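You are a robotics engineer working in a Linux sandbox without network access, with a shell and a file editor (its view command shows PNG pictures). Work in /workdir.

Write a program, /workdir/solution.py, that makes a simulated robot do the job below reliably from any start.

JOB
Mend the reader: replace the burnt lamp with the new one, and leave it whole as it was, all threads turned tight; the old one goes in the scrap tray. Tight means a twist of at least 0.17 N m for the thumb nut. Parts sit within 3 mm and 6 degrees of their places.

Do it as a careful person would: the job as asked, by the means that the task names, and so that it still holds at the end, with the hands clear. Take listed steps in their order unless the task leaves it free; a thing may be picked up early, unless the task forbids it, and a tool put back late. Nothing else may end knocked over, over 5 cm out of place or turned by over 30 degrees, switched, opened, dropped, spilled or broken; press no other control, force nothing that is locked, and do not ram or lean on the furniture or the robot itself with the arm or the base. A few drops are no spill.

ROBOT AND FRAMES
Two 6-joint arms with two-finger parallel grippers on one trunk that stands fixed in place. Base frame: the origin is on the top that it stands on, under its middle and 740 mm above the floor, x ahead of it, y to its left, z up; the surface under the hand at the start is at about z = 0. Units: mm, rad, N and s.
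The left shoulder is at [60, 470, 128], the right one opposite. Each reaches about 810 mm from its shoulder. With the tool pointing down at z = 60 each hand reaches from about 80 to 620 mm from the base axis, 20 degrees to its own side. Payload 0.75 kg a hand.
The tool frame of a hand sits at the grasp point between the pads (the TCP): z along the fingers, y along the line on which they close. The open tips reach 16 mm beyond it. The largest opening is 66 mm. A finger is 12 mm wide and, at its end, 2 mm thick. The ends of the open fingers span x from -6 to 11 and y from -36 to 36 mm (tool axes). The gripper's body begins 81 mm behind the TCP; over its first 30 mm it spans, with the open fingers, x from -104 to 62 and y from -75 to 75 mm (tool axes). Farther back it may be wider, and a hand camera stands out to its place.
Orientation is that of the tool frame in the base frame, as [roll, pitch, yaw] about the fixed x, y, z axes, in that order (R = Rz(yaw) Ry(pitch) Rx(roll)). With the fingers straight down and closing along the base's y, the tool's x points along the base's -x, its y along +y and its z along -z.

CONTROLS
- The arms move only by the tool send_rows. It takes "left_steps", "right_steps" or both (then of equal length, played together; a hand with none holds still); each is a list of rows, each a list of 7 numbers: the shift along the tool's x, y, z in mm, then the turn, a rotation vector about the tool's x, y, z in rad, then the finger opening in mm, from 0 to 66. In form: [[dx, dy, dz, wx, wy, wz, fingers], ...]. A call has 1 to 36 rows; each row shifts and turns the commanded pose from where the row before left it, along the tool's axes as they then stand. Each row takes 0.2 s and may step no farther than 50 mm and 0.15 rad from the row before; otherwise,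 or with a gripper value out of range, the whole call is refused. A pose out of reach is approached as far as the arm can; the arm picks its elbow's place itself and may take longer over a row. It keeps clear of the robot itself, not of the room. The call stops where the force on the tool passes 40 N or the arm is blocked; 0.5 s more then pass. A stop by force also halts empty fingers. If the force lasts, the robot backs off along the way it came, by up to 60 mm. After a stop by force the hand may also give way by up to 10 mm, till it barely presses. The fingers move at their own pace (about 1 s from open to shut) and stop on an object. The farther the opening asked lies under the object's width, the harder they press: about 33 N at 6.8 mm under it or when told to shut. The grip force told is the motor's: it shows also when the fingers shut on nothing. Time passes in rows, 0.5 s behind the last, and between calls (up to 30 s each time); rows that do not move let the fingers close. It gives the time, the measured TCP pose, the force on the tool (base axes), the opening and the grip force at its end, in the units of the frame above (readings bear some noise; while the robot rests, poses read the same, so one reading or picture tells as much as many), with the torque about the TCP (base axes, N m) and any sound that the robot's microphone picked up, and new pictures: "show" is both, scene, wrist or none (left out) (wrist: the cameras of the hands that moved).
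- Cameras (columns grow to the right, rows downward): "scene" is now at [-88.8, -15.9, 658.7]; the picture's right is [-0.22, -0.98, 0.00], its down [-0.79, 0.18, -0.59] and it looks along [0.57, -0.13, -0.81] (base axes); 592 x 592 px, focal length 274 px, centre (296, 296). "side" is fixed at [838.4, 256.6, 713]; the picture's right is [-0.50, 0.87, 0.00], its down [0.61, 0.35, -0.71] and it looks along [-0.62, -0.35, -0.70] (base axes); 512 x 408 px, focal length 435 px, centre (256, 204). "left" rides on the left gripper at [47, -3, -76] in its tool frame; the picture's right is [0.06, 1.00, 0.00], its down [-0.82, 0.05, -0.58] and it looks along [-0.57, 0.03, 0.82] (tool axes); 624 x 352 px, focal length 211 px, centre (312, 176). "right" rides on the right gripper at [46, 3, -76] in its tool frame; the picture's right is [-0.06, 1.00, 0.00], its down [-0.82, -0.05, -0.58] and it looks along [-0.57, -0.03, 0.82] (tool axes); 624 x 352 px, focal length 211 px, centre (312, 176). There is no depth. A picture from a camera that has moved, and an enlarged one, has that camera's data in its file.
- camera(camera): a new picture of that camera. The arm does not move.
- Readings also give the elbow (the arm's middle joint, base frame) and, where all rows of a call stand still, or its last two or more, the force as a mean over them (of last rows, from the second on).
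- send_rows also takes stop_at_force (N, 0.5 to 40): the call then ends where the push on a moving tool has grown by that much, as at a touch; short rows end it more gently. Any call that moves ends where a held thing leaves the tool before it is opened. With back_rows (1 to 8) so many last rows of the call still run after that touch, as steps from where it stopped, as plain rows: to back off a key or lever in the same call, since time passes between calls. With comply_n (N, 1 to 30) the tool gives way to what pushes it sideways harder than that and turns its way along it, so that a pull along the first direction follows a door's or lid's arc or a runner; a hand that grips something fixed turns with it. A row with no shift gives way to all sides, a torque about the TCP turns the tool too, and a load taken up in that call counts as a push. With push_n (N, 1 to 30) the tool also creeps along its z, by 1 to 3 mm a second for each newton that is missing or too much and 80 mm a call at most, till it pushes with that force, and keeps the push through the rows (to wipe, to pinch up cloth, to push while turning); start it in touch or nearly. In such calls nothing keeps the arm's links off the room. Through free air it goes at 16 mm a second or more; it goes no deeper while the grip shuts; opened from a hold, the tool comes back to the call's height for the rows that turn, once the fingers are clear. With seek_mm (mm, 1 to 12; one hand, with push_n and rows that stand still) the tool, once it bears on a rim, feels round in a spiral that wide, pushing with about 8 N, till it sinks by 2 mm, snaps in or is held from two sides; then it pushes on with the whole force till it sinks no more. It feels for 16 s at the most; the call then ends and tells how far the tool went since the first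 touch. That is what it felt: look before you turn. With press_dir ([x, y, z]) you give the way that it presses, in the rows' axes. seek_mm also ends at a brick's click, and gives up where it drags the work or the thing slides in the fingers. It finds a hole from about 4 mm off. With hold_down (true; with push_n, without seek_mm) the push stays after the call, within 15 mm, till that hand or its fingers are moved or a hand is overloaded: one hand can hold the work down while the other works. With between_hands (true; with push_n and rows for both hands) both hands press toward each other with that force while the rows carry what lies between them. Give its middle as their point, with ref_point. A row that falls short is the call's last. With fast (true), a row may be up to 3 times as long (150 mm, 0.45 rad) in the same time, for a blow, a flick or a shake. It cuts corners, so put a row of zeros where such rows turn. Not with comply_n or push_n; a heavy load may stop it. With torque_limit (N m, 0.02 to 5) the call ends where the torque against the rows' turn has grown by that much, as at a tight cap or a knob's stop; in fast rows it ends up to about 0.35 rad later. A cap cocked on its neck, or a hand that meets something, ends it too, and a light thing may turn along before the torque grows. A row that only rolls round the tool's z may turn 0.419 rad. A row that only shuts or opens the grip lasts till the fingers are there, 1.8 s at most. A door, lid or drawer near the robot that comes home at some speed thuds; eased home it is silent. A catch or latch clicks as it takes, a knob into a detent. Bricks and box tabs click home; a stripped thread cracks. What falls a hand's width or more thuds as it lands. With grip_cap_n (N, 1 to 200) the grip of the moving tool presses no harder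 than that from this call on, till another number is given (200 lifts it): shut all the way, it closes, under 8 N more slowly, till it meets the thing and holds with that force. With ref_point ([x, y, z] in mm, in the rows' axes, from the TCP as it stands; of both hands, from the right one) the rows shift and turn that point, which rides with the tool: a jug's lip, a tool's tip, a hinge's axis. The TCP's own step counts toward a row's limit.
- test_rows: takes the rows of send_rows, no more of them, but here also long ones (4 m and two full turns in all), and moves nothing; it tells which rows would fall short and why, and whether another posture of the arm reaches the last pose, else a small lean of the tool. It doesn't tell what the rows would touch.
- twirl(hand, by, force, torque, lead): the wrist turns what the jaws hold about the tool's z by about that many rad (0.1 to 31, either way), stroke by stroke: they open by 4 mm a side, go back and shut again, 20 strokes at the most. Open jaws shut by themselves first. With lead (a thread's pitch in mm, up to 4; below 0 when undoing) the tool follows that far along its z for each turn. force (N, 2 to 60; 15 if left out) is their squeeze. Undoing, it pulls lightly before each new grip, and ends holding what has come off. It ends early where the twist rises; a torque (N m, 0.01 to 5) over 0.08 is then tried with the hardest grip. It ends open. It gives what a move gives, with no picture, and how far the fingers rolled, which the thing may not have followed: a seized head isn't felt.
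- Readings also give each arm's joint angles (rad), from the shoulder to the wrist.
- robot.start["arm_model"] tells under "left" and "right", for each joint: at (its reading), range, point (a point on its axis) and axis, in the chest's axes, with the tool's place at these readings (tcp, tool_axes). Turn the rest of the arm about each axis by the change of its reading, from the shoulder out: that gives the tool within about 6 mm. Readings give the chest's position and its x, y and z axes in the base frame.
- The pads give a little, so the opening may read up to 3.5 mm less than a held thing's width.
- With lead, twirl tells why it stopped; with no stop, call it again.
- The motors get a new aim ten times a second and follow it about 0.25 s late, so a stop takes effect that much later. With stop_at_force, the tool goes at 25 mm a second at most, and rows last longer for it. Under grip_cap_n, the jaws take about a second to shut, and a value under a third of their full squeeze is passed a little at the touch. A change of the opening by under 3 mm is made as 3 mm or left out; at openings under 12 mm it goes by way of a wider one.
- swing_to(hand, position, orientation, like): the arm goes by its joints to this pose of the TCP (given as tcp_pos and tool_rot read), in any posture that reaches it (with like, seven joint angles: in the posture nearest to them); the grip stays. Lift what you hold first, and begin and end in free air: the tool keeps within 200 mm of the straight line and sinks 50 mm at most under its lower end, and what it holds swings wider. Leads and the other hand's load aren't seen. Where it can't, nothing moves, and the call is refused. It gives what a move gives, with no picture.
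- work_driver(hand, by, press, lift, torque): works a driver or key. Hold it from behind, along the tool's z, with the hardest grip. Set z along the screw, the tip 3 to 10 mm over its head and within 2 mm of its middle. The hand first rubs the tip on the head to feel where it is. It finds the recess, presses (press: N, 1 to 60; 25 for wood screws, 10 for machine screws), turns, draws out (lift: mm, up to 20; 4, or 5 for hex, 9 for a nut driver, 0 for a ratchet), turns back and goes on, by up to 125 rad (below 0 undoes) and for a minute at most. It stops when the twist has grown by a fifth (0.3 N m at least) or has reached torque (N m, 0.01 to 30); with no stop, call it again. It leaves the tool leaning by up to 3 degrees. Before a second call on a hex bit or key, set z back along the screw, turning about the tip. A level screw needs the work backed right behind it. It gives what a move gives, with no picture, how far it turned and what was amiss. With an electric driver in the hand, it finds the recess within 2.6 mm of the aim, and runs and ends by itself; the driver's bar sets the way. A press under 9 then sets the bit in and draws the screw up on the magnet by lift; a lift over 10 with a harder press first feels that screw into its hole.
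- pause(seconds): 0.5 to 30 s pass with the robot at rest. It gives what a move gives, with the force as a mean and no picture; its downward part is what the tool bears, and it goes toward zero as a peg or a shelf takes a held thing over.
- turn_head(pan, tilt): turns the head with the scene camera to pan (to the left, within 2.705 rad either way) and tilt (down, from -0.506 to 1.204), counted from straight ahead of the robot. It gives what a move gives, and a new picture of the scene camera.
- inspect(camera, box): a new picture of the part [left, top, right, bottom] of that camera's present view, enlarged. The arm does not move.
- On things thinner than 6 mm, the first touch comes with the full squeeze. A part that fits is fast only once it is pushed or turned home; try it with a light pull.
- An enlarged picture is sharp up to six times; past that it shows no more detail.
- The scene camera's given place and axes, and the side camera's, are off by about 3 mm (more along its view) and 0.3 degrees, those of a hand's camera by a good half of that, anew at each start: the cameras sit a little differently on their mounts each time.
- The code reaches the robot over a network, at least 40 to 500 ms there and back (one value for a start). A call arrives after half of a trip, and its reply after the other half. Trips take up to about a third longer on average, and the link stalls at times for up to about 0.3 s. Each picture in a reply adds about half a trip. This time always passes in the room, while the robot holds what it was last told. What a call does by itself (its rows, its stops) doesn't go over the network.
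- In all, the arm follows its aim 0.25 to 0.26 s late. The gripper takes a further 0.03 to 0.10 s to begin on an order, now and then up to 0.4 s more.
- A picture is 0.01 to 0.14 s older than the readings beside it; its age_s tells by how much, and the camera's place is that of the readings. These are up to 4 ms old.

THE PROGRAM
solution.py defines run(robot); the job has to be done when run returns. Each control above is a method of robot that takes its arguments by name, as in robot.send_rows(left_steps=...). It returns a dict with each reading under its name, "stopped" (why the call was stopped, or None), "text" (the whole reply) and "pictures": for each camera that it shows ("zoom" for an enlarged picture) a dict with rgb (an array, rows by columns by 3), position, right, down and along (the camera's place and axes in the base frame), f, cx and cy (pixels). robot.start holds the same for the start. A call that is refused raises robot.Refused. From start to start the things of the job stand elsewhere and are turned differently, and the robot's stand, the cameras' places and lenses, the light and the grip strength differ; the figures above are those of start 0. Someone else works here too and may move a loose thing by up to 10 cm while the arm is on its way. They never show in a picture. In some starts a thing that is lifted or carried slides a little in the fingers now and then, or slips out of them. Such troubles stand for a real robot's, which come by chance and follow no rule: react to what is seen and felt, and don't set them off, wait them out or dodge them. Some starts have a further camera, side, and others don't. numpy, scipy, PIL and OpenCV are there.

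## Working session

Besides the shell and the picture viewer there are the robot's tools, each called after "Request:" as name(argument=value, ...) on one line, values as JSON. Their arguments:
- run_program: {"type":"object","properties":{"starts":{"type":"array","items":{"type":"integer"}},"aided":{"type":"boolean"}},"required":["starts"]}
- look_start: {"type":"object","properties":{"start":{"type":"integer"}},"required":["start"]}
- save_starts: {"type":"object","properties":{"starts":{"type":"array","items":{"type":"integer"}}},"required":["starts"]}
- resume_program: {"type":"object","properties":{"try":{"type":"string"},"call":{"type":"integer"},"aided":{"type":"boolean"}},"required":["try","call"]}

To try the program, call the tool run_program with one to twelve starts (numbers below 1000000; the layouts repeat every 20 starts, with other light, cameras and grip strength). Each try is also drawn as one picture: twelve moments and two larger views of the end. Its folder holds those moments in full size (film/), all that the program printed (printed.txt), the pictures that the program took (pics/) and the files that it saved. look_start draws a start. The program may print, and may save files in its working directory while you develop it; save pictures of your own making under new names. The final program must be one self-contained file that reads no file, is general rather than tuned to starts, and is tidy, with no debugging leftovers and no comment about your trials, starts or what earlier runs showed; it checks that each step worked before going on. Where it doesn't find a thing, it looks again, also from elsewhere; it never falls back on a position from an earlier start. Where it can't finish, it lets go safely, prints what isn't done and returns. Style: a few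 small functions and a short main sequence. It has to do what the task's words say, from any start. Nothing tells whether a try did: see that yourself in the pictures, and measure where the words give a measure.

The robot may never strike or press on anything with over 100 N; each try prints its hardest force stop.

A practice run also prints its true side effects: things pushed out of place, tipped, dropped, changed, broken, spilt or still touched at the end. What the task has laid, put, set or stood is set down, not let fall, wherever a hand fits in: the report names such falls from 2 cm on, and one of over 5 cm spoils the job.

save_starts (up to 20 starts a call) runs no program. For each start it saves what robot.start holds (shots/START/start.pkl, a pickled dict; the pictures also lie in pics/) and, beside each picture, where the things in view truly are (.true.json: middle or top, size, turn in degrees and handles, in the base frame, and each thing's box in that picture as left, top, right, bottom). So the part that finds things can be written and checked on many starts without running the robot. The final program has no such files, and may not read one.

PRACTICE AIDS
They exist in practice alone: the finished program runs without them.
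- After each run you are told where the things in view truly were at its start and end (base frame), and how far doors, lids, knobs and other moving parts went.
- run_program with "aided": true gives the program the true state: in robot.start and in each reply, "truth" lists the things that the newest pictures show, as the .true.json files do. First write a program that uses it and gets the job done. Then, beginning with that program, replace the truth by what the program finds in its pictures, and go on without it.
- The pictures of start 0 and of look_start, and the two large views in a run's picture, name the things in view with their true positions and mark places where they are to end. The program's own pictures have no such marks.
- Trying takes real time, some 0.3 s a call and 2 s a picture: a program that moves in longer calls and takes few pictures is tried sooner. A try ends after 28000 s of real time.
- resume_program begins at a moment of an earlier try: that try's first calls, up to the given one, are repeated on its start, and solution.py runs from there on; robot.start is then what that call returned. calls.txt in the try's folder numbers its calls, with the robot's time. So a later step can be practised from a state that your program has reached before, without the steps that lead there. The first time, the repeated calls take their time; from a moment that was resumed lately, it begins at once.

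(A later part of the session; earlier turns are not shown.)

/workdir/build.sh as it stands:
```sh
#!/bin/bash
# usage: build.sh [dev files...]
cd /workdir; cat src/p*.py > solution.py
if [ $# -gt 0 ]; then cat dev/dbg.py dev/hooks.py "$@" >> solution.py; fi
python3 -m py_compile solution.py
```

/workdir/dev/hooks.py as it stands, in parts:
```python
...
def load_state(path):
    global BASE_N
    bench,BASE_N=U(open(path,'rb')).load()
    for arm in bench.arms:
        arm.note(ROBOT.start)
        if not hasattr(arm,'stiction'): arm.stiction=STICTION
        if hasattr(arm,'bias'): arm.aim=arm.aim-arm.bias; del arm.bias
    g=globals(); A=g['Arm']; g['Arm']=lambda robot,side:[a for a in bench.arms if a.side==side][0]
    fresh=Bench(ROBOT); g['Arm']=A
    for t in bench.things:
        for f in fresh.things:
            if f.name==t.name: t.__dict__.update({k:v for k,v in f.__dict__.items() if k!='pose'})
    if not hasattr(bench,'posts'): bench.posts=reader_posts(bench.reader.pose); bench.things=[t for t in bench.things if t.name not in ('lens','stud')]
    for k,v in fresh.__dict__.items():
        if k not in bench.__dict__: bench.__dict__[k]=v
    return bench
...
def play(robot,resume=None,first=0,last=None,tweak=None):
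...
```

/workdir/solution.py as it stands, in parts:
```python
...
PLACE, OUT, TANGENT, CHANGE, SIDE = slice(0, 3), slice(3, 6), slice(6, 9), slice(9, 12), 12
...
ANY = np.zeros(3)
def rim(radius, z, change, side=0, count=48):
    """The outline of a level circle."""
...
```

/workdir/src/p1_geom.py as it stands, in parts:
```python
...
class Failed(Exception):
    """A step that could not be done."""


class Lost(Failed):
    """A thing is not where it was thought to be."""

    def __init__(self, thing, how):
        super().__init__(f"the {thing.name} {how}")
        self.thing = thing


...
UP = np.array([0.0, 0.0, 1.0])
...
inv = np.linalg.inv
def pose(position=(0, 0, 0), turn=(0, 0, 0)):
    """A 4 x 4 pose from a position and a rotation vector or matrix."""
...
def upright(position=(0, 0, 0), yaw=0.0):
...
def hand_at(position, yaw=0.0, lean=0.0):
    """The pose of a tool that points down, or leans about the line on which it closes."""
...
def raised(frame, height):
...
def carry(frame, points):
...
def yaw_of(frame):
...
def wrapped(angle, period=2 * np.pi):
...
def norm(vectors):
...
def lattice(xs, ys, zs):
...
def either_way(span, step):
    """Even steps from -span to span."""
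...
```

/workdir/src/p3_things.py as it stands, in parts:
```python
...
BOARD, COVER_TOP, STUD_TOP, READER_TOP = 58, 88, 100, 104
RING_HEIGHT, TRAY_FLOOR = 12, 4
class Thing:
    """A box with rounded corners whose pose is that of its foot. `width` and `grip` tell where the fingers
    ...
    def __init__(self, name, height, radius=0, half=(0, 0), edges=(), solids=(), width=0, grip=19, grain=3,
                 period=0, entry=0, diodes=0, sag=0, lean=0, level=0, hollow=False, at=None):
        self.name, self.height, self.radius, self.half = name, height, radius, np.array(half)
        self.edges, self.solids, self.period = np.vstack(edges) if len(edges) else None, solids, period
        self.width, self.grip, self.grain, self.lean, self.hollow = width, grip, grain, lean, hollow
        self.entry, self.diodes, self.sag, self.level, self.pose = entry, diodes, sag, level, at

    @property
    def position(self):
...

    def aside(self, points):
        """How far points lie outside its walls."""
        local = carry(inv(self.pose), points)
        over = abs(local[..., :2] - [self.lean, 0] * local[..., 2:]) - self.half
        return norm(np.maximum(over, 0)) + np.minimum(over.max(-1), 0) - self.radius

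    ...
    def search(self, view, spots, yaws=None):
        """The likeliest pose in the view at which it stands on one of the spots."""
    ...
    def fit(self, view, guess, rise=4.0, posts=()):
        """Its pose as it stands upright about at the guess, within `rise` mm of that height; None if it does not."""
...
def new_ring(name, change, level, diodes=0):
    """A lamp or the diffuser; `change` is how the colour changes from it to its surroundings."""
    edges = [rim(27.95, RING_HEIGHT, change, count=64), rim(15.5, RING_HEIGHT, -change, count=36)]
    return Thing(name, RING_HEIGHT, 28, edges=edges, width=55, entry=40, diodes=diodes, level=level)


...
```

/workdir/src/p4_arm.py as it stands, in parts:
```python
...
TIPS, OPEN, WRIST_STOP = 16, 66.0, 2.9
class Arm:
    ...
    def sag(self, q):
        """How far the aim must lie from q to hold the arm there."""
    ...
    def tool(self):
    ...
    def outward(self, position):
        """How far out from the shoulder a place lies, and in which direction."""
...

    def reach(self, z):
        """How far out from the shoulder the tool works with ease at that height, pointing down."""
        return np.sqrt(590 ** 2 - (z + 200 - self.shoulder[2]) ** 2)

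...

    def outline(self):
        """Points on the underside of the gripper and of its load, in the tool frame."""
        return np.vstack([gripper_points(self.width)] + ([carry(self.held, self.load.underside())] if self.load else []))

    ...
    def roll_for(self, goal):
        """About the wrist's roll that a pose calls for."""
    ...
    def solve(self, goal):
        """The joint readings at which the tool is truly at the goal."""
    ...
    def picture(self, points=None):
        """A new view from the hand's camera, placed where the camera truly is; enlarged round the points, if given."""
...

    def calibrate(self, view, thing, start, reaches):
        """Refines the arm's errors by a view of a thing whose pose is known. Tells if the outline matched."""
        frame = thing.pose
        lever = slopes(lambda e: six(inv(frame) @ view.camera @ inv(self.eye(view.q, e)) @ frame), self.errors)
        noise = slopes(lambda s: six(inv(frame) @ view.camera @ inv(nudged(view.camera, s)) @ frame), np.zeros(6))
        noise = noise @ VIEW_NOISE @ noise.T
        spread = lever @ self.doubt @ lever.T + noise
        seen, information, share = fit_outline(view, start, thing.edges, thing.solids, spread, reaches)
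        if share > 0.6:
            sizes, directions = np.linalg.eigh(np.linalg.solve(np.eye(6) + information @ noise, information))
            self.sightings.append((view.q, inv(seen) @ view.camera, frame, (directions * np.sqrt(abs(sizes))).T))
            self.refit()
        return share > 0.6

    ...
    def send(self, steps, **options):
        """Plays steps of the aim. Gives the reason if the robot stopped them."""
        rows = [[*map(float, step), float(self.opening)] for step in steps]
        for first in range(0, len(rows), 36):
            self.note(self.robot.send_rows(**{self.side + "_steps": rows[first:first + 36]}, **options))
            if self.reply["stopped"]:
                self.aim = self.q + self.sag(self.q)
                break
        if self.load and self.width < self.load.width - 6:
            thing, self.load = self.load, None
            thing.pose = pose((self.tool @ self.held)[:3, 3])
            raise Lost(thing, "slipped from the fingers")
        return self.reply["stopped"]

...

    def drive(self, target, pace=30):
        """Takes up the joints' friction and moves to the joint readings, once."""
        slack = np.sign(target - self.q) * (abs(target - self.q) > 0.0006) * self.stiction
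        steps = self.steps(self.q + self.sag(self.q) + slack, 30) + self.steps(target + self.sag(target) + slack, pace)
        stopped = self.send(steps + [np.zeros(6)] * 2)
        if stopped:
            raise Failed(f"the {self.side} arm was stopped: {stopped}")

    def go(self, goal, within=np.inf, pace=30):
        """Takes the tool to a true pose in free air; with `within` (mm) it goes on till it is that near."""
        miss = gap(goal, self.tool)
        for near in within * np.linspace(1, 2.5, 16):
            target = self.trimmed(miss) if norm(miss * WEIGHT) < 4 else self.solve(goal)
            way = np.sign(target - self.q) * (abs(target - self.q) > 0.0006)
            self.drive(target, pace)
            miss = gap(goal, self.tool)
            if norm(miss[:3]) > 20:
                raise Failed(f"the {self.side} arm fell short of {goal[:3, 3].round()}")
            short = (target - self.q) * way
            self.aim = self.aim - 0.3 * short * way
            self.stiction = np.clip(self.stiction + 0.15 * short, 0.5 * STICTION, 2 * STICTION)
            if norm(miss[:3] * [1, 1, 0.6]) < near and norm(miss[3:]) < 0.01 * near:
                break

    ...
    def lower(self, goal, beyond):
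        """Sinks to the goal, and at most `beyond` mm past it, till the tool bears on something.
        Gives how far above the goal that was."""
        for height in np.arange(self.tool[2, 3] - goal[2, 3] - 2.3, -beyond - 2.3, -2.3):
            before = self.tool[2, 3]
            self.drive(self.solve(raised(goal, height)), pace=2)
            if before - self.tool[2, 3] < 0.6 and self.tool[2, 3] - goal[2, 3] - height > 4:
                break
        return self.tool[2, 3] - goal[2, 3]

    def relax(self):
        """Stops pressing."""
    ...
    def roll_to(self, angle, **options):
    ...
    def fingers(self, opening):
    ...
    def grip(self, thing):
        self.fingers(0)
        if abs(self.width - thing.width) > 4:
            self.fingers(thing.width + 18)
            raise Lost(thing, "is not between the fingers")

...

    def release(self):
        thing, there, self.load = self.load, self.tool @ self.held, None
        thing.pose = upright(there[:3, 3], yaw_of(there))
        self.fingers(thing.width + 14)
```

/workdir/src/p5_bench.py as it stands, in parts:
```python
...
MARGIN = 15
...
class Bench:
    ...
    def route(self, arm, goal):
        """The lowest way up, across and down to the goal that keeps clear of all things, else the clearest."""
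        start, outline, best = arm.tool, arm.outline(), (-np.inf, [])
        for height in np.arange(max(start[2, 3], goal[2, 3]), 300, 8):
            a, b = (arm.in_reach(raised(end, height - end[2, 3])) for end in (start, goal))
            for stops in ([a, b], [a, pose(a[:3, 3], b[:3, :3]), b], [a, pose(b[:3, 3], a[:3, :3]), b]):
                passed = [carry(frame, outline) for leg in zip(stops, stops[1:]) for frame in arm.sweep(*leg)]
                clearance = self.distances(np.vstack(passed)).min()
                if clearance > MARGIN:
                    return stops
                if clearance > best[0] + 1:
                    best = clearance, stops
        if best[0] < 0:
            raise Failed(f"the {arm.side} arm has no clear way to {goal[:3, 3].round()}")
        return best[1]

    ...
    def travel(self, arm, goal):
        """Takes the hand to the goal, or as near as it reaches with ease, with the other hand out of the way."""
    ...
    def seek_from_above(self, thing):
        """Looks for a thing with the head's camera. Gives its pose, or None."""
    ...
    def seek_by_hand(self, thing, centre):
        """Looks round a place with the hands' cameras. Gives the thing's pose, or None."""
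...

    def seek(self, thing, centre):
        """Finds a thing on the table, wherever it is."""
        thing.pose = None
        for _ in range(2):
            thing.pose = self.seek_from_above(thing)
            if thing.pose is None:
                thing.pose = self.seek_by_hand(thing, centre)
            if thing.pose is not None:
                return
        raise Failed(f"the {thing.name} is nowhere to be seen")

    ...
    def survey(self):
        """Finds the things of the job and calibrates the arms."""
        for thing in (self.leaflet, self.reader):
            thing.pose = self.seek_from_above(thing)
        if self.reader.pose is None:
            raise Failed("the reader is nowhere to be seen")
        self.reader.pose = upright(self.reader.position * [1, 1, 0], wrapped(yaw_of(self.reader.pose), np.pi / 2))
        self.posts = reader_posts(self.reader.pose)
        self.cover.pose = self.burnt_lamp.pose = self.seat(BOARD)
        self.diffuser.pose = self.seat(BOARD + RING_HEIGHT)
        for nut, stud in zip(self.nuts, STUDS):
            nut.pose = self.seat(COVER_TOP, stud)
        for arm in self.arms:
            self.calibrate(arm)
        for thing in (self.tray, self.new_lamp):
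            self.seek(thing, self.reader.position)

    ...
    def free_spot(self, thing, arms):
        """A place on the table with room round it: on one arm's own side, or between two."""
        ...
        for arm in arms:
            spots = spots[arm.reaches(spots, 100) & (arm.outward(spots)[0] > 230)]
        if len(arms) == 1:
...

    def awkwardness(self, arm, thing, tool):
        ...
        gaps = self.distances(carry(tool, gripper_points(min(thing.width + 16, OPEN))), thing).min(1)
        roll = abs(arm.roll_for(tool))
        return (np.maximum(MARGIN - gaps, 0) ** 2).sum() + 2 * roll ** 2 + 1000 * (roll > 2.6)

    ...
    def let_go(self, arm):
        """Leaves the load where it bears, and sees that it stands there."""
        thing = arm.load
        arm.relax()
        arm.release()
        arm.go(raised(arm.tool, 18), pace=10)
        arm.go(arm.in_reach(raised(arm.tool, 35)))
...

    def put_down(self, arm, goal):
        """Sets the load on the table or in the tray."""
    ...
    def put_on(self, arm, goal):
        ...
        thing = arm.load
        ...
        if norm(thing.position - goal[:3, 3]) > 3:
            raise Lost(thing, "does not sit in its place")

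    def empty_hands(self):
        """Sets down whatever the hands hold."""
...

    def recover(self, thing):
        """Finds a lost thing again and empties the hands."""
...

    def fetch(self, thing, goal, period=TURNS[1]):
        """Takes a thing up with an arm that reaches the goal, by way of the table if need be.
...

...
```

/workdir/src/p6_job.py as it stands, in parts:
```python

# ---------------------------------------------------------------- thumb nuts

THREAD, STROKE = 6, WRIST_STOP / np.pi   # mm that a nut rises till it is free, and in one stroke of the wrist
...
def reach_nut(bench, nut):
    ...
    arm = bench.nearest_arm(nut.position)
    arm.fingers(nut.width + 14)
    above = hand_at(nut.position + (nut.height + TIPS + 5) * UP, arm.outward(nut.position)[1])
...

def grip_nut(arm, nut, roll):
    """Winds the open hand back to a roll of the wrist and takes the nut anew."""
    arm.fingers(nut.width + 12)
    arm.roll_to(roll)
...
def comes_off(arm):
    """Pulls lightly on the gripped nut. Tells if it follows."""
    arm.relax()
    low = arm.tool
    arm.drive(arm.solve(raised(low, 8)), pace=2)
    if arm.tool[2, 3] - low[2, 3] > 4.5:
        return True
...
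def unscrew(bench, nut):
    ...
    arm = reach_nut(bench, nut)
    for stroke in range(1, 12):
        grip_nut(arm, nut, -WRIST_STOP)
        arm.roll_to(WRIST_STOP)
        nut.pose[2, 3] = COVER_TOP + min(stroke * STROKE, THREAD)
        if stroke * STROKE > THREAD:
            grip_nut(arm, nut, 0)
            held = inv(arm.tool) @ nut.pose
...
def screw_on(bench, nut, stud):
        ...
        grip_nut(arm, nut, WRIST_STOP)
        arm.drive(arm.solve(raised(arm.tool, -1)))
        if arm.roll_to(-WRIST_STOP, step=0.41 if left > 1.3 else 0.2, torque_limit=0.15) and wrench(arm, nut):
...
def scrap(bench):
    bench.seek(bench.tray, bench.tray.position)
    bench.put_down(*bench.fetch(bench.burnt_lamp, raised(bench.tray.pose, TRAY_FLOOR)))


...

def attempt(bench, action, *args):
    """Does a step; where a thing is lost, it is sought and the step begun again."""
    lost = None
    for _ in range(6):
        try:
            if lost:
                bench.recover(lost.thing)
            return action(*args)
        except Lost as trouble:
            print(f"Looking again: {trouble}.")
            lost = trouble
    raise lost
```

```bash
cd /workdir; for s in 21 23 26 28 30 31; do echo == $s; grep -h " load \|lowered\|look " runs/026_start$s/log.txt | sed -n '/new lamp/,$p' | sed -e 's/yaw [-0-9.]* tilt \[[^]]*\]//' | cut -c1-215 | grep -v "thumb"; done | head -150
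```

```text
== 21
[466]    !! look Lost('the new lamp is not where it was')
[476]   look new lamp [ 174.3 -100.5    3.5]  TRUE [173.0, -107.0, 6.0] yaw -82.0 tilt 0 est-true [1.3 6.5 3.5]
[480]   look new lamp [ 173.7 -100.5    3.5]  TRUE [173.0, -107.0, 6.0] yaw -82.0 tilt 0 est-true [0.7 6.5 3.5]
[495]   t=1001.0 lowered 2.2 calls 7 right [220.7 -71.   20.5]  F [-1.3, 0.7, 14.2] T [-0.38, -0.25, -0.12] w 54.7 32.8 
[500]   look new lamp [221.1 -70.2   2.7]  TRUE [220.0, -77.0, 6.0] yaw -76.0 tilt 0 est-true [1.1 6.8 2.7]
[507]   look new lamp [220.8 -72.    1.3]  TRUE [220.0, -77.0, 6.0] yaw -76.0 tilt 0 est-true [0.8 5.  1.3]
[512]   look new lamp [220.7 -71.9   1.3]  TRUE [220.0, -77.0, 6.0] yaw -76.0 tilt 0 est-true [0.7 5.1 1.3]
[523]  load new lamp 0.6585365853658537 held [-0.7  -0.45 20.53] change [-0.56 -0.38  0.84] [0.   0.01 0.  ] TRUE [283.0, 101.0, 125.0] yaw -90.0 tilt 0 est-true [-1.   4.9 -0.1]
[548]  t=1093.9 lowered -0.4 calls 19 left [279.9 104.9  78.1]  F [0.4, -1.5, 11.4] T [0.3, 0.33, 0.05] w 54.7 33.1 
[553]  look new lamp [279.6 105.6  57.9]  TRUE [280.0, 100.0, 64.0] yaw -90.0 tilt 0 est-true [-0.4  5.6 -0.1]
[558]   look diffuser [100.  229.1  -0. ]  TRUE [102.0, 225.0, 6.0] yaw 164.0 tilt 0 est-true [-2.   4.1 -0. ]
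[562]   look diffuser [ 99.8 229.1  -0.2]  TRUE [102.0, 225.0, 6.0] yaw 164.0 tilt 0 est-true [-2.2  4.1 -0.2]
[570]  load diffuser 0.8641975308641975 held [ 0.73 -0.64 19.32] change [ 0.11 -1.1  -0.31] [ 0.01 -0.01 -0.  ] TRUE [281.0, 99.0, 124.0] yaw -90.0 tilt 0 est-true [-0.5  5.8  0.3]
[593]  t=1171.7 lowered 0.1 calls 18 left [280.  105.3  89.4]  F [-1.8, 0.1, 9.9] T [0.34, -0.03, 0.01] w 54.7 33.0 
[598]  look diffuser [279.3 105.1  70. ]  TRUE [280.0, 100.0, 76.0] yaw -90.0 tilt 0 est-true [-0.7  5.1  0. ]
[602]   look cover [309.9 410.7  -0.4]  TRUE [313.0, 405.0, 23.0] yaw -45.0 tilt 0 est-true [-3.1  5.7 -0.4]
[605]   look cover [310.  410.6  -0.3]  TRUE [313.0, 405.0, 23.0] yaw -45.0 tilt 0 est-true [-3.   5.6 -0.3]
[615]  load cover 0.924812030075188 held [-1.2  -0.47 48.01] change [ 0.11 -0.48 -0.23] [-0.01  0.   -0.13] TRUE [281.0, 101.0, 142.0] yaw -90.0 tilt 0 est-true [ 0.   5.4 -0.2]
[625]  t=1226.3 lowered 13.6 calls 5 left [280.2 104.9 119.6]  F [1.9, -3.9, 9.1] T [0.19, 0.03, 0.07] w 49.3 33.5 
[627]  load cover 0.9398496240601504 held [-1.08 -0.42 47.97] change [ 0.12  0.05 -0.04] [-0.02  0.06 -0.07] TRUE [281.0, 97.0, 99.0] yaw -90.0 tilt 0 est-true [-1.   5.1  0.6]
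[642]  t=1256.6 lowered 0.1 calls 11 left [279.7 105.5 106.1]  F [0.5, -2.1, 11.4] T [0.28, 0.15, 0.02] w 49.3 33.6 
[647]  look cover [280.4 104.5  58. ]  TRUE [281.0, 99.0, 81.0] yaw -90.0 tilt 0 est-true [-0.6  5.5 -0. ]
== 23
[466]   look new lamp [130.1  21.2  -0.8]  TRUE [130.0, 16.0, 6.0] yaw -138.0 tilt 0 est-true [ 0.1  5.2 -0.8]
[468]   look new lamp [130.5  21.2  -1. ]  TRUE [130.0, 16.0, 6.0] yaw -138.0 tilt 0 est-true [ 0.5  5.2 -1. ]
[477]  load new lamp 0.5802469135802469 held [ 0.67  0.47 18.54] change [0. 0. 0.] [0. 0. 0.] TRUE [279.0, 100.0, 126.0] yaw -90.0 tilt 0 est-true [1.8 4.6 0.5]
[498]  t=874.7 lowered -0.0 calls 19 left [280.7 102.8  76.5]  F [1.3, -1.9, 12.3] T [0.25, -0.07, 0.09] w 54.8 33.4 
[503]  look new lamp [279.8 104.1  58.4]  TRUE [279.0, 100.0, 64.0] yaw -90.0 tilt 0 est-true [0.8 4.1 0.4]
[508]   look diffuser [432.2 458.3   0.7]  TRUE [430.0, 455.0, 6.0] yaw 0.0 tilt 0 est-true [2.2 3.3 0.7]
[510]   look diffuser [432.6 458.7   0.6]  TRUE [430.0, 455.0, 6.0] yaw 0.0 tilt 0 est-true [2.6 3.7 0.6]
[517]  load diffuser 0.8875 held [-0.43 -0.13 18.26] change [-0.33 -0.35  0.38] [-0.    0.01 -0.  ] TRUE [280.0, 99.0, 124.0] yaw -90.0 tilt 1 est-true [0.3 4.  0.4]
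[539]  t=942.3 lowered -0.4 calls 17 left [280.7 103.4  87.9]  F [2.9, -2.8, 9.1] T [0.1, -0.12, 0.08] w 53.1 32.7 
[544]  look diffuser [280.7 103.1  70. ]  TRUE [280.0, 99.0, 76.0] yaw -90.0 tilt 0 est-true [0.7 4.1 0. ]
[548]   look cover [299.5 409.3   1. ]  TRUE [298.0, 406.0, 23.0] yaw -45.0 tilt 0 est-true [1.5 3.3 1. ]
[550]   look cover [299.7 409.7   0.8]  TRUE [298.0, 406.0, 23.0] yaw -45.0 tilt 0 est-true [1.7 3.7 0.8]
[557]  load cover 0.8872180451127819 held [ 0.02 -0.02 49.01] change [-0.26 -0.69 -0.05] [-0.02 -0.07 -0.  ] TRUE [281.0, 99.0, 144.0] yaw -90.0 tilt 0 est-true [ 1.   4.7 -0. ]
[572]  t=991.0 lowered 0.2 calls 11 left [280.8 103.1 107.2]  F [2.3, -3.0, 10.8] T [0.26, 0.01, 0.05] w 49.4 33.3 
[577]  look cover [280.4 103.   58. ]  TRUE [280.0, 99.0, 81.0] yaw -90.0 tilt 0 est-true [ 0.4  4.  -0. ]
== 26
[509]   look new lamp [162.  -66.8   1.5]  TRUE [164.0, -62.0, 6.0] yaw 50.0 tilt 0 est-true [-2.  -4.8  1.5]
[511]   look new lamp [161.7 -66.4   1.3]  TRUE [164.0, -62.0, 6.0] yaw 50.0 tilt 0 est-true [-2.3 -4.4  1.3]
[518]  load new lamp 0.675 held [-1.72  0.4  18.92] change [-1.28  0.84  0.62] [0.01 0.01 0.  ] TRUE [331.0, 49.0, 124.0] yaw 30.0 tilt 0 est-true [-1.5 -5.3 -0.3]
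[541]  t=1070.1 lowered -0.4 calls 20 left [327.9  45.3  76.5]  F [-6.1, 7.7, 2.7] T [-0.21, -0.03, -0.12] w 54.9 33.0 
[546]  look new lamp [328.6  44.6  58.3]  TRUE [330.0, 50.0, 64.0] yaw 30.0 tilt 0 est-true [-1.4 -5.4  0.3]
[550]   look diffuser [392.9 268.5  -0.8]  TRUE [394.0, 275.0, 6.0] yaw -30.0 tilt 0 est-true [-1.1 -6.5 -0.8]
[552]    !! look Lost('the diffuser is not where it was')
[561]   look diffuser [352.5 360.7  -0.3]  TRUE [353.0, 367.0, 6.0] yaw -22.0 tilt 0 est-true [-0.5 -6.3 -0.3]
[563]   look diffuser [352.6 360.6  -0.4]  TRUE [353.0, 367.0, 6.0] yaw -22.0 tilt 0 est-true [-0.4 -6.4 -0.4]
[571]  load diffuser 0.8024691358024691 held [ 0.49  0.07 19.13] change [ 0.39  1.19 -0.5 ] [-0.01 -0.01 -0.  ] TRUE [331.0, 51.0, 125.0] yaw -22.0 tilt 0 est-true [-3.  -6.2 -0. ]
[596]  t=1162.7 lowered 0.4 calls 18 left [327.7  44.4  89.6]  F [-1.4, 2.1, 6.8] T [0.13, 0.04, 0.07] w 53.9 33.0 
[601]  look diffuser [328.   44.8  70.4]  TRUE [329.0, 50.0, 76.0] yaw -22.0 tilt 0 est-true [-1.  -5.2  0.4]
[605]   look cover [150.1 159.9   0.2]  TRUE [151.0, 165.0, 23.0] yaw -105.0 tilt 0 est-true [-0.9 -5.1  0.2]
[607]   look cover [149.9 159.9   0.3]  TRUE [151.0, 165.0, 23.0] yaw -105.0 tilt 0 est-true [-1.1 -5.1  0.3]
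[614]  load cover 0.9057971014492754 held [-0.24  0.37 49.9 ] change [-0.13  0.33 -0.28] [-0.01 -0.   -0.13] TRUE [330.0, 51.0, 144.0] yaw -90.0 tilt 0 est-true [-1.4 -5.9 -0. ]
[629]  t=1217.0 lowered 0.6 calls 10 left [328.8  44.4 108.5]  F [-1.6, 2.5, 5.7] T [0.01, -0.31, 0.21] w 49.3 32.3 
[634]  look cover [329.1  45.1  58.2]  TRUE [330.0, 51.0, 81.0] yaw -90.0 tilt 0 est-true [-0.9 -5.9  0.2]
== 28
[469]   look new lamp [100.5  25.1   0.1]  TRUE [97.0, 23.0, 6.0] yaw 145.0 tilt 0 est-true [3.5 2.1 0.1]
[473]   look new lamp [100.6  25.9   0.4]  TRUE [97.0, 23.0, 6.0] yaw 145.0 tilt 0 est-true [3.6 2.9 0.4]
[481]  load new lamp 0.6625 held [-2.33 -0.05 20.31] change [-0.04 -1.55  0.85] [ 0.    0.02 -0.  ] TRUE [279.0, 100.0, 125.0] yaw 179.0 tilt 1 est-true [3.2 0.7 0.2]
[504]  t=951.9 lowered -0.7 calls 19 left [282.8 103.3  77.6]  F [-2.0, 1.4, 6.3] T [0.1, -0.15, 0.07] w 54.8 33.5 
[509]  look new lamp [282.5 102.6  58.7]  TRUE [280.0, 101.0, 64.0] yaw 180.0 tilt 0 est-true [2.5 1.6 0.7]
[514]   look diffuser [361.1 259.5   0.1]  TRUE [359.0, 258.0, 6.0] yaw -45.0 tilt 0 est-true [2.1 1.5 0.1]
[517]   look diffuser [361.  259.8  -0.1]  TRUE [359.0, 258.0, 6.0] yaw -45.0 tilt 0 est-true [ 2.   1.8 -0.1]
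[524]  load diffuser 0.926829268292683 held [ 0.02 -0.19 18.48] change [ 0.06 -0.35 -0.2 ] [ 0.01 -0.01  0.  ] TRUE [280.0, 99.0, 126.0] yaw -90.0 tilt 0 est-true [2.3 1.5 0.3]
[546]  t=1018.6 lowered 0.1 calls 18 left [282.5 101.8  88.6]  F [-4.4, 7.8, 6.2] T [0.14, 0.28, -0.13] w 54.8 33.5 
[551]  look diffuser [283.2 101.4  70.3]  TRUE [281.0, 99.0, 76.0] yaw -90.0 tilt 0 est-true [2.2 2.4 0.3]
[555]   look cover [340.5 399.3   0.1]  TRUE [338.0, 399.0, 23.0] yaw -45.0 tilt 0 est-true [2.5 0.3 0.1]
[557]   look cover [340.1 399.2   0.2]  TRUE [338.0, 399.0, 23.0] yaw -45.0 tilt 0 est-true [2.1 0.2 0.2]
[565]  load cover 0.917910447761194 held [ 1.45 -0.19 48.45] change [-0.13  0.08 -0.17] [ 0.02  0.   -0.13] TRUE [280.0, 99.0, 143.0] yaw -90.0 tilt 0 est-true [ 2.2  2.1 -0. ]
[581]  t=1075.4 lowered 0.0 calls 10 left [283.8  99.8 106.5]  F [1.5, -2.1, 10.5] T [0.14, 0.38, -0.28] w 49.6 32.6 
[586]  look cover [283.3 100.6  58.4]  TRUE [281.0, 99.0, 81.0] yaw -90.0 tilt 0 est-true [2.3 1.6 0.4]
== 30
[447]   look new lamp [253.6 -93.4   3. ]  TRUE [247.0, -95.0, 6.0] yaw -48.0 tilt 0 est-true [6.6 1.6 3. ]
[451]   look new lamp [253.4 -93.4   2.8]  TRUE [247.0, -95.0, 6.0] yaw -48.0 tilt 0 est-true [6.4 1.6 2.8]
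[464]   t=1040.8 lowered 3.0 calls 7 right [209.9 -69.2  21. ]  F [0.1, 0.6, 13.5] T [-0.4, -0.13, 0.07] w 53.0 33.6 
[469]   look new lamp [209.2 -69.    3.3]  TRUE [203.0, -70.0, 6.0] yaw -31.0 tilt 0 est-true [6.2 1.  3.3]
[476]   look new lamp [209.3 -69.8   1.1]  TRUE [203.0, -70.0, 6.0] yaw -31.0 tilt 0 est-true [6.3 0.2 1.1]
[481]   look new lamp [209.4 -70.1   0.8]  TRUE [203.0, -70.0, 6.0] yaw -31.0 tilt 0 est-true [ 6.4 -0.1  0.8]
[488]  load new lamp 0.5679012345679012 held [-0.14  0.44 17.18] change [0. 0. 0.] [0. 0. 0.] TRUE [279.0, 100.0, 123.0] yaw -60.0 tilt 0 est-true [5.2 0.8 1. ]
[511]  t=1136.0 lowered 0.4 calls 19 left [284.5 101.   75.5]  F [0.3, -1.0, 10.7] T [0.24, -0.05, 0.05] w 54.7 32.1 
[516]  look new lamp [285.2 101.3  58.2]  TRUE [280.0, 100.0, 64.0] yaw -60.0 tilt 0 est-true [5.2 1.3 0.2]
[521]   look diffuser [431.8 459.4  -0.1]  TRUE [428.0, 458.0, 6.0] yaw 0.0 tilt 0 est-true [ 3.8  1.4 -0.1]
[523]   look diffuser [431.7 459.3  -0. ]  TRUE [428.0, 458.0, 6.0] yaw 0.0 tilt 0 est-true [ 3.7  1.3 -0. ]
[530]  load diffuser 0.8536585365853658 held [-0.1  -0.37 18.07] change [ 0.21  0.15 -0.28] [ 0.   -0.01 -0.  ] TRUE [281.0, 99.0, 128.0] yaw -90.0 tilt 0 est-true [3.9 1.  0. ]
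[550]  t=1212.9 lowered 0.3 calls 18 left [285.3 101.2  88.4]  F [1.0, -0.5, 13.1] T [0.28, 0.38, -0.05] w 54.7 33.1 
[555]  look diffuser [285.3 100.7  70. ]  TRUE [281.0, 99.0, 76.0] yaw -90.0 tilt 0 est-true [4.3 1.7 0. ]
[559]   look cover [311.3 410.7  -0.2]  TRUE [308.0, 409.0, 23.0] yaw -45.0 tilt 0 est-true [ 3.3  1.7 -0.2]
[561]   look cover [311.5 410.7  -0. ]  TRUE [308.0, 409.0, 23.0] yaw -45.0 tilt 0 est-true [ 3.5  1.7 -0. ]
[568]  load cover 0.9117647058823529 held [-0.98 -0.39 48.85] change [ 0.32  0.1  -0.19] [-0.05 -0.01 -0.06] TRUE [281.0, 98.0, 144.0] yaw -90.0 tilt 1 est-true [4.5 0.9 0.2]
[583]  t=1277.2 lowered 0.6 calls 10 left [284.9 101.4 107.4]  F [1.4, -3.8, 9.1] T [0.21, 0.16, 0.03] w 49.5 32.9 
[588]  look cover [285.6 100.3  57.9]  TRUE [281.0, 99.0, 81.0] yaw -90.0 tilt 0 est-true [ 4.6  1.3 -0.1]
== 31
[493]   look new lamp [207.6  -0.5  -0.6]  TRUE [205.0, 0.0, 6.0] yaw 173.0 tilt 0 est-true [ 2.6 -0.5 -0.6]
[496]   look new lamp [207.5   0.1  -1.2]  TRUE [205.0, 0.0, 6.0] yaw 173.0 tilt 0 est-true [ 2.5  0.1 -1.2]
[505]  load new lamp 0.6375 held [ 0.51  0.31 18.16] change [0.27 0.22 0.1 ] [0.01 0.02 0.  ] TRUE [329.0, 50.0, 125.0] yaw 30.0 tilt 1 est-true [ 4.  -0.5 -0.1]
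[527]  t=995.1 lowered -0.3 calls 19 left [333.4  49.5  75.9]  F [0.3, 0.9, 7.8] T [0.23, 0.04, -0.09] w 54.8 32.8 
[532]  look new lamp [333.   48.9  58. ]  TRUE [330.0, 49.0, 64.0] yaw 30.0 tilt 0 est-true [ 3.  -0.1  0. ]
[537]   look diffuser [228.7 290.5   0.6]  TRUE [227.0, 290.0, 6.0] yaw 0.0 tilt 0 est-true [1.7 0.5 0.6]
[539]   look diffuser [228.6 291.    0.4]  TRUE [227.0, 290.0, 6.0] yaw 0.0 tilt 0 est-true [1.6 1.  0.4]
[546]  load diffuser 0.7777777777777778 held [-0.45  0.29 18.32] change [0.66 0.13 0.08] [-0.   -0.01 -0.  ] TRUE [330.0, 50.0, 125.0] yaw -90.0 tilt 0 est-true [ 3.9 -0.3  0.1]
[567]  t=1062.5 lowered -0.3 calls 17 left [333.5  50.7  88. ]  F [1.5, -1.1, 8.6] T [0.03, 0.21, -0.12] w 54.8 33.2 
[572]  look diffuser [333.   48.7  70.2]  TRUE [330.0, 49.0, 76.0] yaw -90.0 tilt 0 est-true [ 3.  -0.3  0.2]
[576]   look cover [359.4 349.3   1. ]  TRUE [357.0, 349.0, 23.0] yaw -45.0 tilt 0 est-true [2.4 0.3 1. ]
[578]   look cover [359.2 349.6   0.8]  TRUE [357.0, 349.0, 23.0] yaw -45.0 tilt 0 est-true [2.2 0.6 0.8]
[585]  load cover 0.9481481481481482 held [-0.19  0.29 48.99] change [0.65 0.58 0.05] [ 0.03  0.03 -0.14] TRUE [331.0, 50.0, 147.0] yaw -90.0 tilt 1 est-true [ 2.6 -1.1 -0. ]
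[598]  t=1113.0 lowered -0.2 calls 10 left [333.2  49.3 106.8]  F [4.7, -6.7, 5.6] T [0.2, 0.01, 0.09] w 49.6 32.7 
[603]  look cover [333.5  48.2  58.2]  TRUE [330.0, 49.0, 81.0] yaw -90.0 tilt 0 est-true [ 3.5 -0.8  0.2]
```

```bash
cd /workdir; cat > dev/ed.py <<'EOF'
def sub(path, a, b, n=1):
    path='/workdir/'+path
    s=open(path).read()
    assert s.count(a)>=1, (path,a)
    s=s.replace(a,b) if n==0 else s.replace(a,b,n)
    open(path,'w').write(s)
def between(path, a, b, new):
    path='/workdir/'+path
    s=open(path).read()
    i=s.index(a); j=s.index(b,i) if b else len(s)
    open(path,'w').write(s[:i]+new+s[j:])
EOF
PYTHONPATH=dev python3 - <<'EOF'
from ed import *
between('src/p1_geom.py','class Lost','# ------','')
sub('src/p1_geom.py','"""A step that could not be done."""','"""A step that went wrong."""')
sub('src/p3_things.py','''self.level, self.pose = entry, diodes, sag, level, at
''','''self.level = entry, diodes, sag, level
        self.pose, self.lost_at = at, None
''')
sub('src/p3_things.py','''    def aside(self, points):''','''    def lost(self, how):
        """Counts it as lost from its pose, and gives the failure to raise."""
        self.pose, self.lost_at = None, self.pose
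        return Failed(f"the {self.name} {how}")

    def aside(self, points):''')
sub('src/p4_arm.py','''            thing, self.load = self.load, None
            thing.pose = pose((self.tool @ self.held)[:3, 3])
            raise Lost(thing, "slipped from the fingers")''','''            raise self.unload().lost("slipped from the fingers")''')
sub('src/p4_arm.py','''raise Lost(thing, "is not between the fingers")''','''raise thing.lost("is not between the fingers")''')
between('src/p4_arm.py','    def release(self)',None,'''    def unload(self):
        """Counts the load as standing where it is, and gives it."""
        thing, there, self.load = self.load, self.tool @ self.held, None
        thing.pose = upright(there[:3, 3], yaw_of(there))
        return thing
''')
between('src/p4_arm.py','    def reach(self, z)','    def outline','''    def overreach(self, frame):
        """How much farther out a pose lies than the arm reaches with ease, as a shift."""
        wrist = carry(frame, -200 * UP)
        distance, heading = self.outward(wrist)
        return carry(upright(yaw=heading), [max(0, distance - np.sqrt(590 ** 2 - (wrist[2] - self.shoulder[2]) ** 2)), 0, 0])

    def reaches(self, position, z):
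        return not self.overreach(hand_at([*position[:2], z])).any()

    def in_reach(self, frame):
        return pose(-self.overreach(frame)) @ frame

''')
between('src/p4_arm.py','    def drive(self','    def go(self','''    def drive(self, target, pace=30, press=False):
        """Takes up the joints' friction, moves to the joint readings, and slackens unless it is to press."""
        slack = np.sign(target - self.q) * (abs(target - self.q) > 0.0006) * self.stiction
        steps = self.steps(self.q + self.sag(self.q) + slack, 30) + self.steps(target + self.sag(target) + slack, pace)
        steps += [np.zeros(6)] * 2 + ([] if press else self.steps(target + self.sag(target), 30))
        stopped = self.send(steps)
        if stopped:
            raise Failed(f"the {self.side} arm was stopped: {stopped}")

''')
sub('src/p4_arm.py','''            self.drive(self.solve(raised(goal, height)), pace=2)
            if before - self.tool[2, 3] < 0.6 and self.tool[2, 3] - goal[2, 3] - height > 4:
                break''','''            self.drive(self.solve(raised(goal, height)), pace=2, press=True)
            lag = self.tool[2, 3] - goal[2, 3] - height
            if lag > (4 if before - self.tool[2, 3] < 0.6 else 6.5) or self.reply[self.side + "_force"][2] > 20:
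                break''')
sub('src/p5_bench.py','''np.arange(max(start[2, 3], goal[2, 3]), 300, 8):''','''np.arange(lowest, max(lowest + 1, 300), 8):''')
sub('src/p5_bench.py','''(-np.inf, [])
''','''(-np.inf, [])
        lowest = max(start[2, 3], goal[2, 3])
''')
between('src/p5_bench.py','    def seek(self','    def calibrate','''    def seek(self, thing, last):
        """Finds a thing wherever it is, with the turn nearest to that of its last pose."""
        thing.pose = None
        for _ in range(2):
            seen = self.seek_from_above(thing)
            seen = self.seek_by_hand(thing, last[:3, 3]) if seen is None else seen
            if seen is not None:
                turn = wrapped(yaw_of(seen) - yaw_of(last), thing.period or 2 * np.pi)
                thing.pose, thing.lost_at = upright(seen[:3, 3], yaw_of(last) + turn), None
                return
        raise Failed(f"the {thing.name} is nowhere to be seen")

    def look(self, arm, thing, span):
        """Sees with the hand's camera where a thing stands, within `span` mm of where it should."""
        steps = either_way(span, thing.grain)
        view = arm.picture(thing.position + (thing.extent + span) * rim(1, 0, ANY)[:, OUT] + thing.height * UP)
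        yaws = yaw_of(thing.pose) + (either_way(0.3, 0.06) if thing.period else np.zeros(1))
        load = [Thing("load", arm.load.height, arm.load.extent, at=arm.tool @ arm.held)] if arm.load else []
        guess = thing.search(view, thing.position + lattice(steps, steps, [0]), yaws)
        seen = thing.fit(view, guess, posts=self.posts[:1] + load)
        if seen is None:
            raise thing.lost("is not where it was")
        thing.pose = seen

''')
sub('src/p5_bench.py','self.seek(thing, self.reader.position)','self.seek(thing, self.reader.pose)')
sub('src/p5_bench.py','''            spots = spots[arm.reaches(spots, 100) & (arm.outward(spots)[0] > 230)]''','''            spots = spots[[arm.reaches(spot, 100) and arm.outward(spot)[0] > 230 for spot in spots]]''')
sub('src/p5_bench.py','''        roll = abs(arm.roll_for(tool))
        return (np.maximum(MARGIN - gaps, 0) ** 2).sum() + 2 * roll ** 2 + 1000 * (roll > 2.6)''','''        roll, overreach = abs(arm.roll_for(tool)), norm(arm.overreach(tool))
        return (np.maximum(MARGIN - gaps, 0) ** 2).sum() + 2 * roll ** 2 + 1000 * (roll > 2.6) + overreach ** 2''')
sub('src/p5_bench.py','''        thing = arm.load
        arm.relax()
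        arm.release()
''','''        arm.relax()
        thing = arm.unload()
        arm.fingers(thing.width + 16)
''')
sub('src/p5_bench.py','raise Lost(thing, "does not sit in its place")','raise Failed(f"the {thing.name} does not sit in its place")')
between('src/p5_bench.py','    def recover','    def fetch','''    def recover(self):
        """After a failure: frees the hands, finds what is lost, and sets down what is held."""
        for arm in self.arms:
            if not arm.load:
                arm.fingers(arm.width + 20)
        for thing in self.things:
            if thing.lost_at is not None:
                self.seek(thing, thing.lost_at)
        self.empty_hands()

''')
sub('src/p6_job.py','nut.width + 14','nut.width + 20',0)
sub('src/p6_job.py','nut.width + 12','nut.width + 20',0)
sub('src/p6_job.py','''    for stroke in range(1, 12):
        grip_nut(arm, nut, -WRIST_STOP)
        arm.roll_to(WRIST_STOP)
        nut.pose[2, 3] = COVER_TOP + min(stroke * STROKE, THREAD)
        if stroke * STROKE > THREAD:
''','''    for _ in range(11):
        grip_nut(arm, nut, -WRIST_STOP)
        arm.roll_to(WRIST_STOP)
        nut.pose[2, 3] = min(nut.position[2] + STROKE, COVER_TOP + THREAD)
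        if nut.position[2] == COVER_TOP + THREAD:
''')
sub('src/p6_job.py','arm.drive(arm.solve(raised(arm.tool, -1)))','arm.drive(arm.solve(raised(arm.tool, -1)), press=True)')
sub('src/p6_job.py','''    bench.seek(bench.tray, bench.tray.position)
    bench.put_down(*bench.fetch(bench.burnt_lamp, raised(bench.tray.pose, TRAY_FLOOR)))
''','''    arm, goal = bench.fetch(bench.burnt_lamp, raised(bench.tray.pose, TRAY_FLOOR))
    bench.travel(arm, raised(goal, 70) @ inv(arm.held))
    bench.look(arm, bench.tray, 14)
    bench.put_down(arm, pose(bench.tray.position + TRAY_FLOOR * UP, goal[:3, :3]))
''')
between('src/p6_job.py','def attempt',None,'''def attempt(bench, action, *args):
    """Does a step, and after a failure sets things right and begins it again."""
    for tried in range(5):
        try:
            if tried:
                bench.recover()
            return action(*args)
        except (Failed, bench.robot.Refused) as trouble:
            print(f"Trouble: {trouble}.")
    raise Failed("it went wrong five times")
''')
sub('dev/hooks.py',"if k!='pose'})","if k not in('pose','lost_at')}); t.__dict__.setdefault('lost_at',None)")
sub('dev/hooks.py',"    if not hasattr(bench,'posts')","    for t in bench.things+bench.posts: t.__dict__.setdefault('lost_at',None)\n    if not hasattr(bench,'posts')")
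EOF
grep -n "Lost\|release\|\.reach(" src/*.py dev/hooks.py; cat > dev/r.py <<'EOF'
def run(robot):
    play(robot)
EOF
./build.sh dev/r.py; python3 -m pyflakes solution.py 2>&1 | head; python3 -m pylint --version 2>&1 | head -1
```

```text
python3.13: No module named pyflakes
python3.13: No module named pylint
```

```bash
cd /workdir; sed -i 's/edges=edges, width=55, entry=40/edges=edges, width=55, grip=20, entry=40/' src/p3_things.py; cat > dev/r.py <<'EOF'
def run(robot):
    play(robot,'/workdir/runs/024_start4/state_11.pkl',11,13)
EOF
./build.sh dev/r.py
```

```text
(no output)
```

Request:
resume_program(try="024_start4", call=688, aided=true)

```text
start 4: the program ran to its end; ended at 1838 s after 212 calls; force stops 0; side effects: none; picture: runs/032_start4/film.png
truly, at the start (base frame, mm): new lamp middle [231.0, -73.0, 6.0], turned 88.0 degrees; reader cover middle [330.0, 50.0, 81.0], turned -90.0 degrees; thumb nut middle [283.0, 97.0, 95.0], turned -90.0 degrees; thumb nut middle [377.0, 97.0, 95.0], turned -90.0 degrees; thumb nut middle [283.0, 3.0, 95.0], turned -90.0 degrees; thumb nut middle [377.0, 3.0, 95.0], turned -90.0 degrees; scrap top [413.0, -128.0, 4.0], turned 172.0 degrees; scrap tray middle [413.0, -128.0, 15.0], turned 172.0 degrees; leaflet middle [608.0, 32.0, 133.0], turned -88.0 degrees
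truly, at the end (base frame, mm): diffuser ring middle [331.0, 50.0, 76.0], turned -90.0 degrees; reader cover middle [331.0, 51.0, 81.0], turned -90.0 degrees; thumb nut middle [283.0, 97.0, 95.0], turned -178.0 degrees; thumb nut middle [174.0, 168.0, 8.0], turned 70.0 degrees; thumb nut middle [214.0, 221.0, 8.0], turned 57.0 degrees; thumb nut middle [377.0, 3.0, 95.0], turned -179.0 degrees; burnt lamp middle [414.0, -124.0, 10.0], turned -83.0 degrees; scrap top [413.0, -128.0, 4.0], turned 172.0 degrees; scrap tray middle [413.0, -128.0, 15.0], turned 172.0 degrees; leaflet middle [608.0, 32.0, 133.0], turned -88.0 degrees
Trouble: the thumb nut 1 is not where it was.
```

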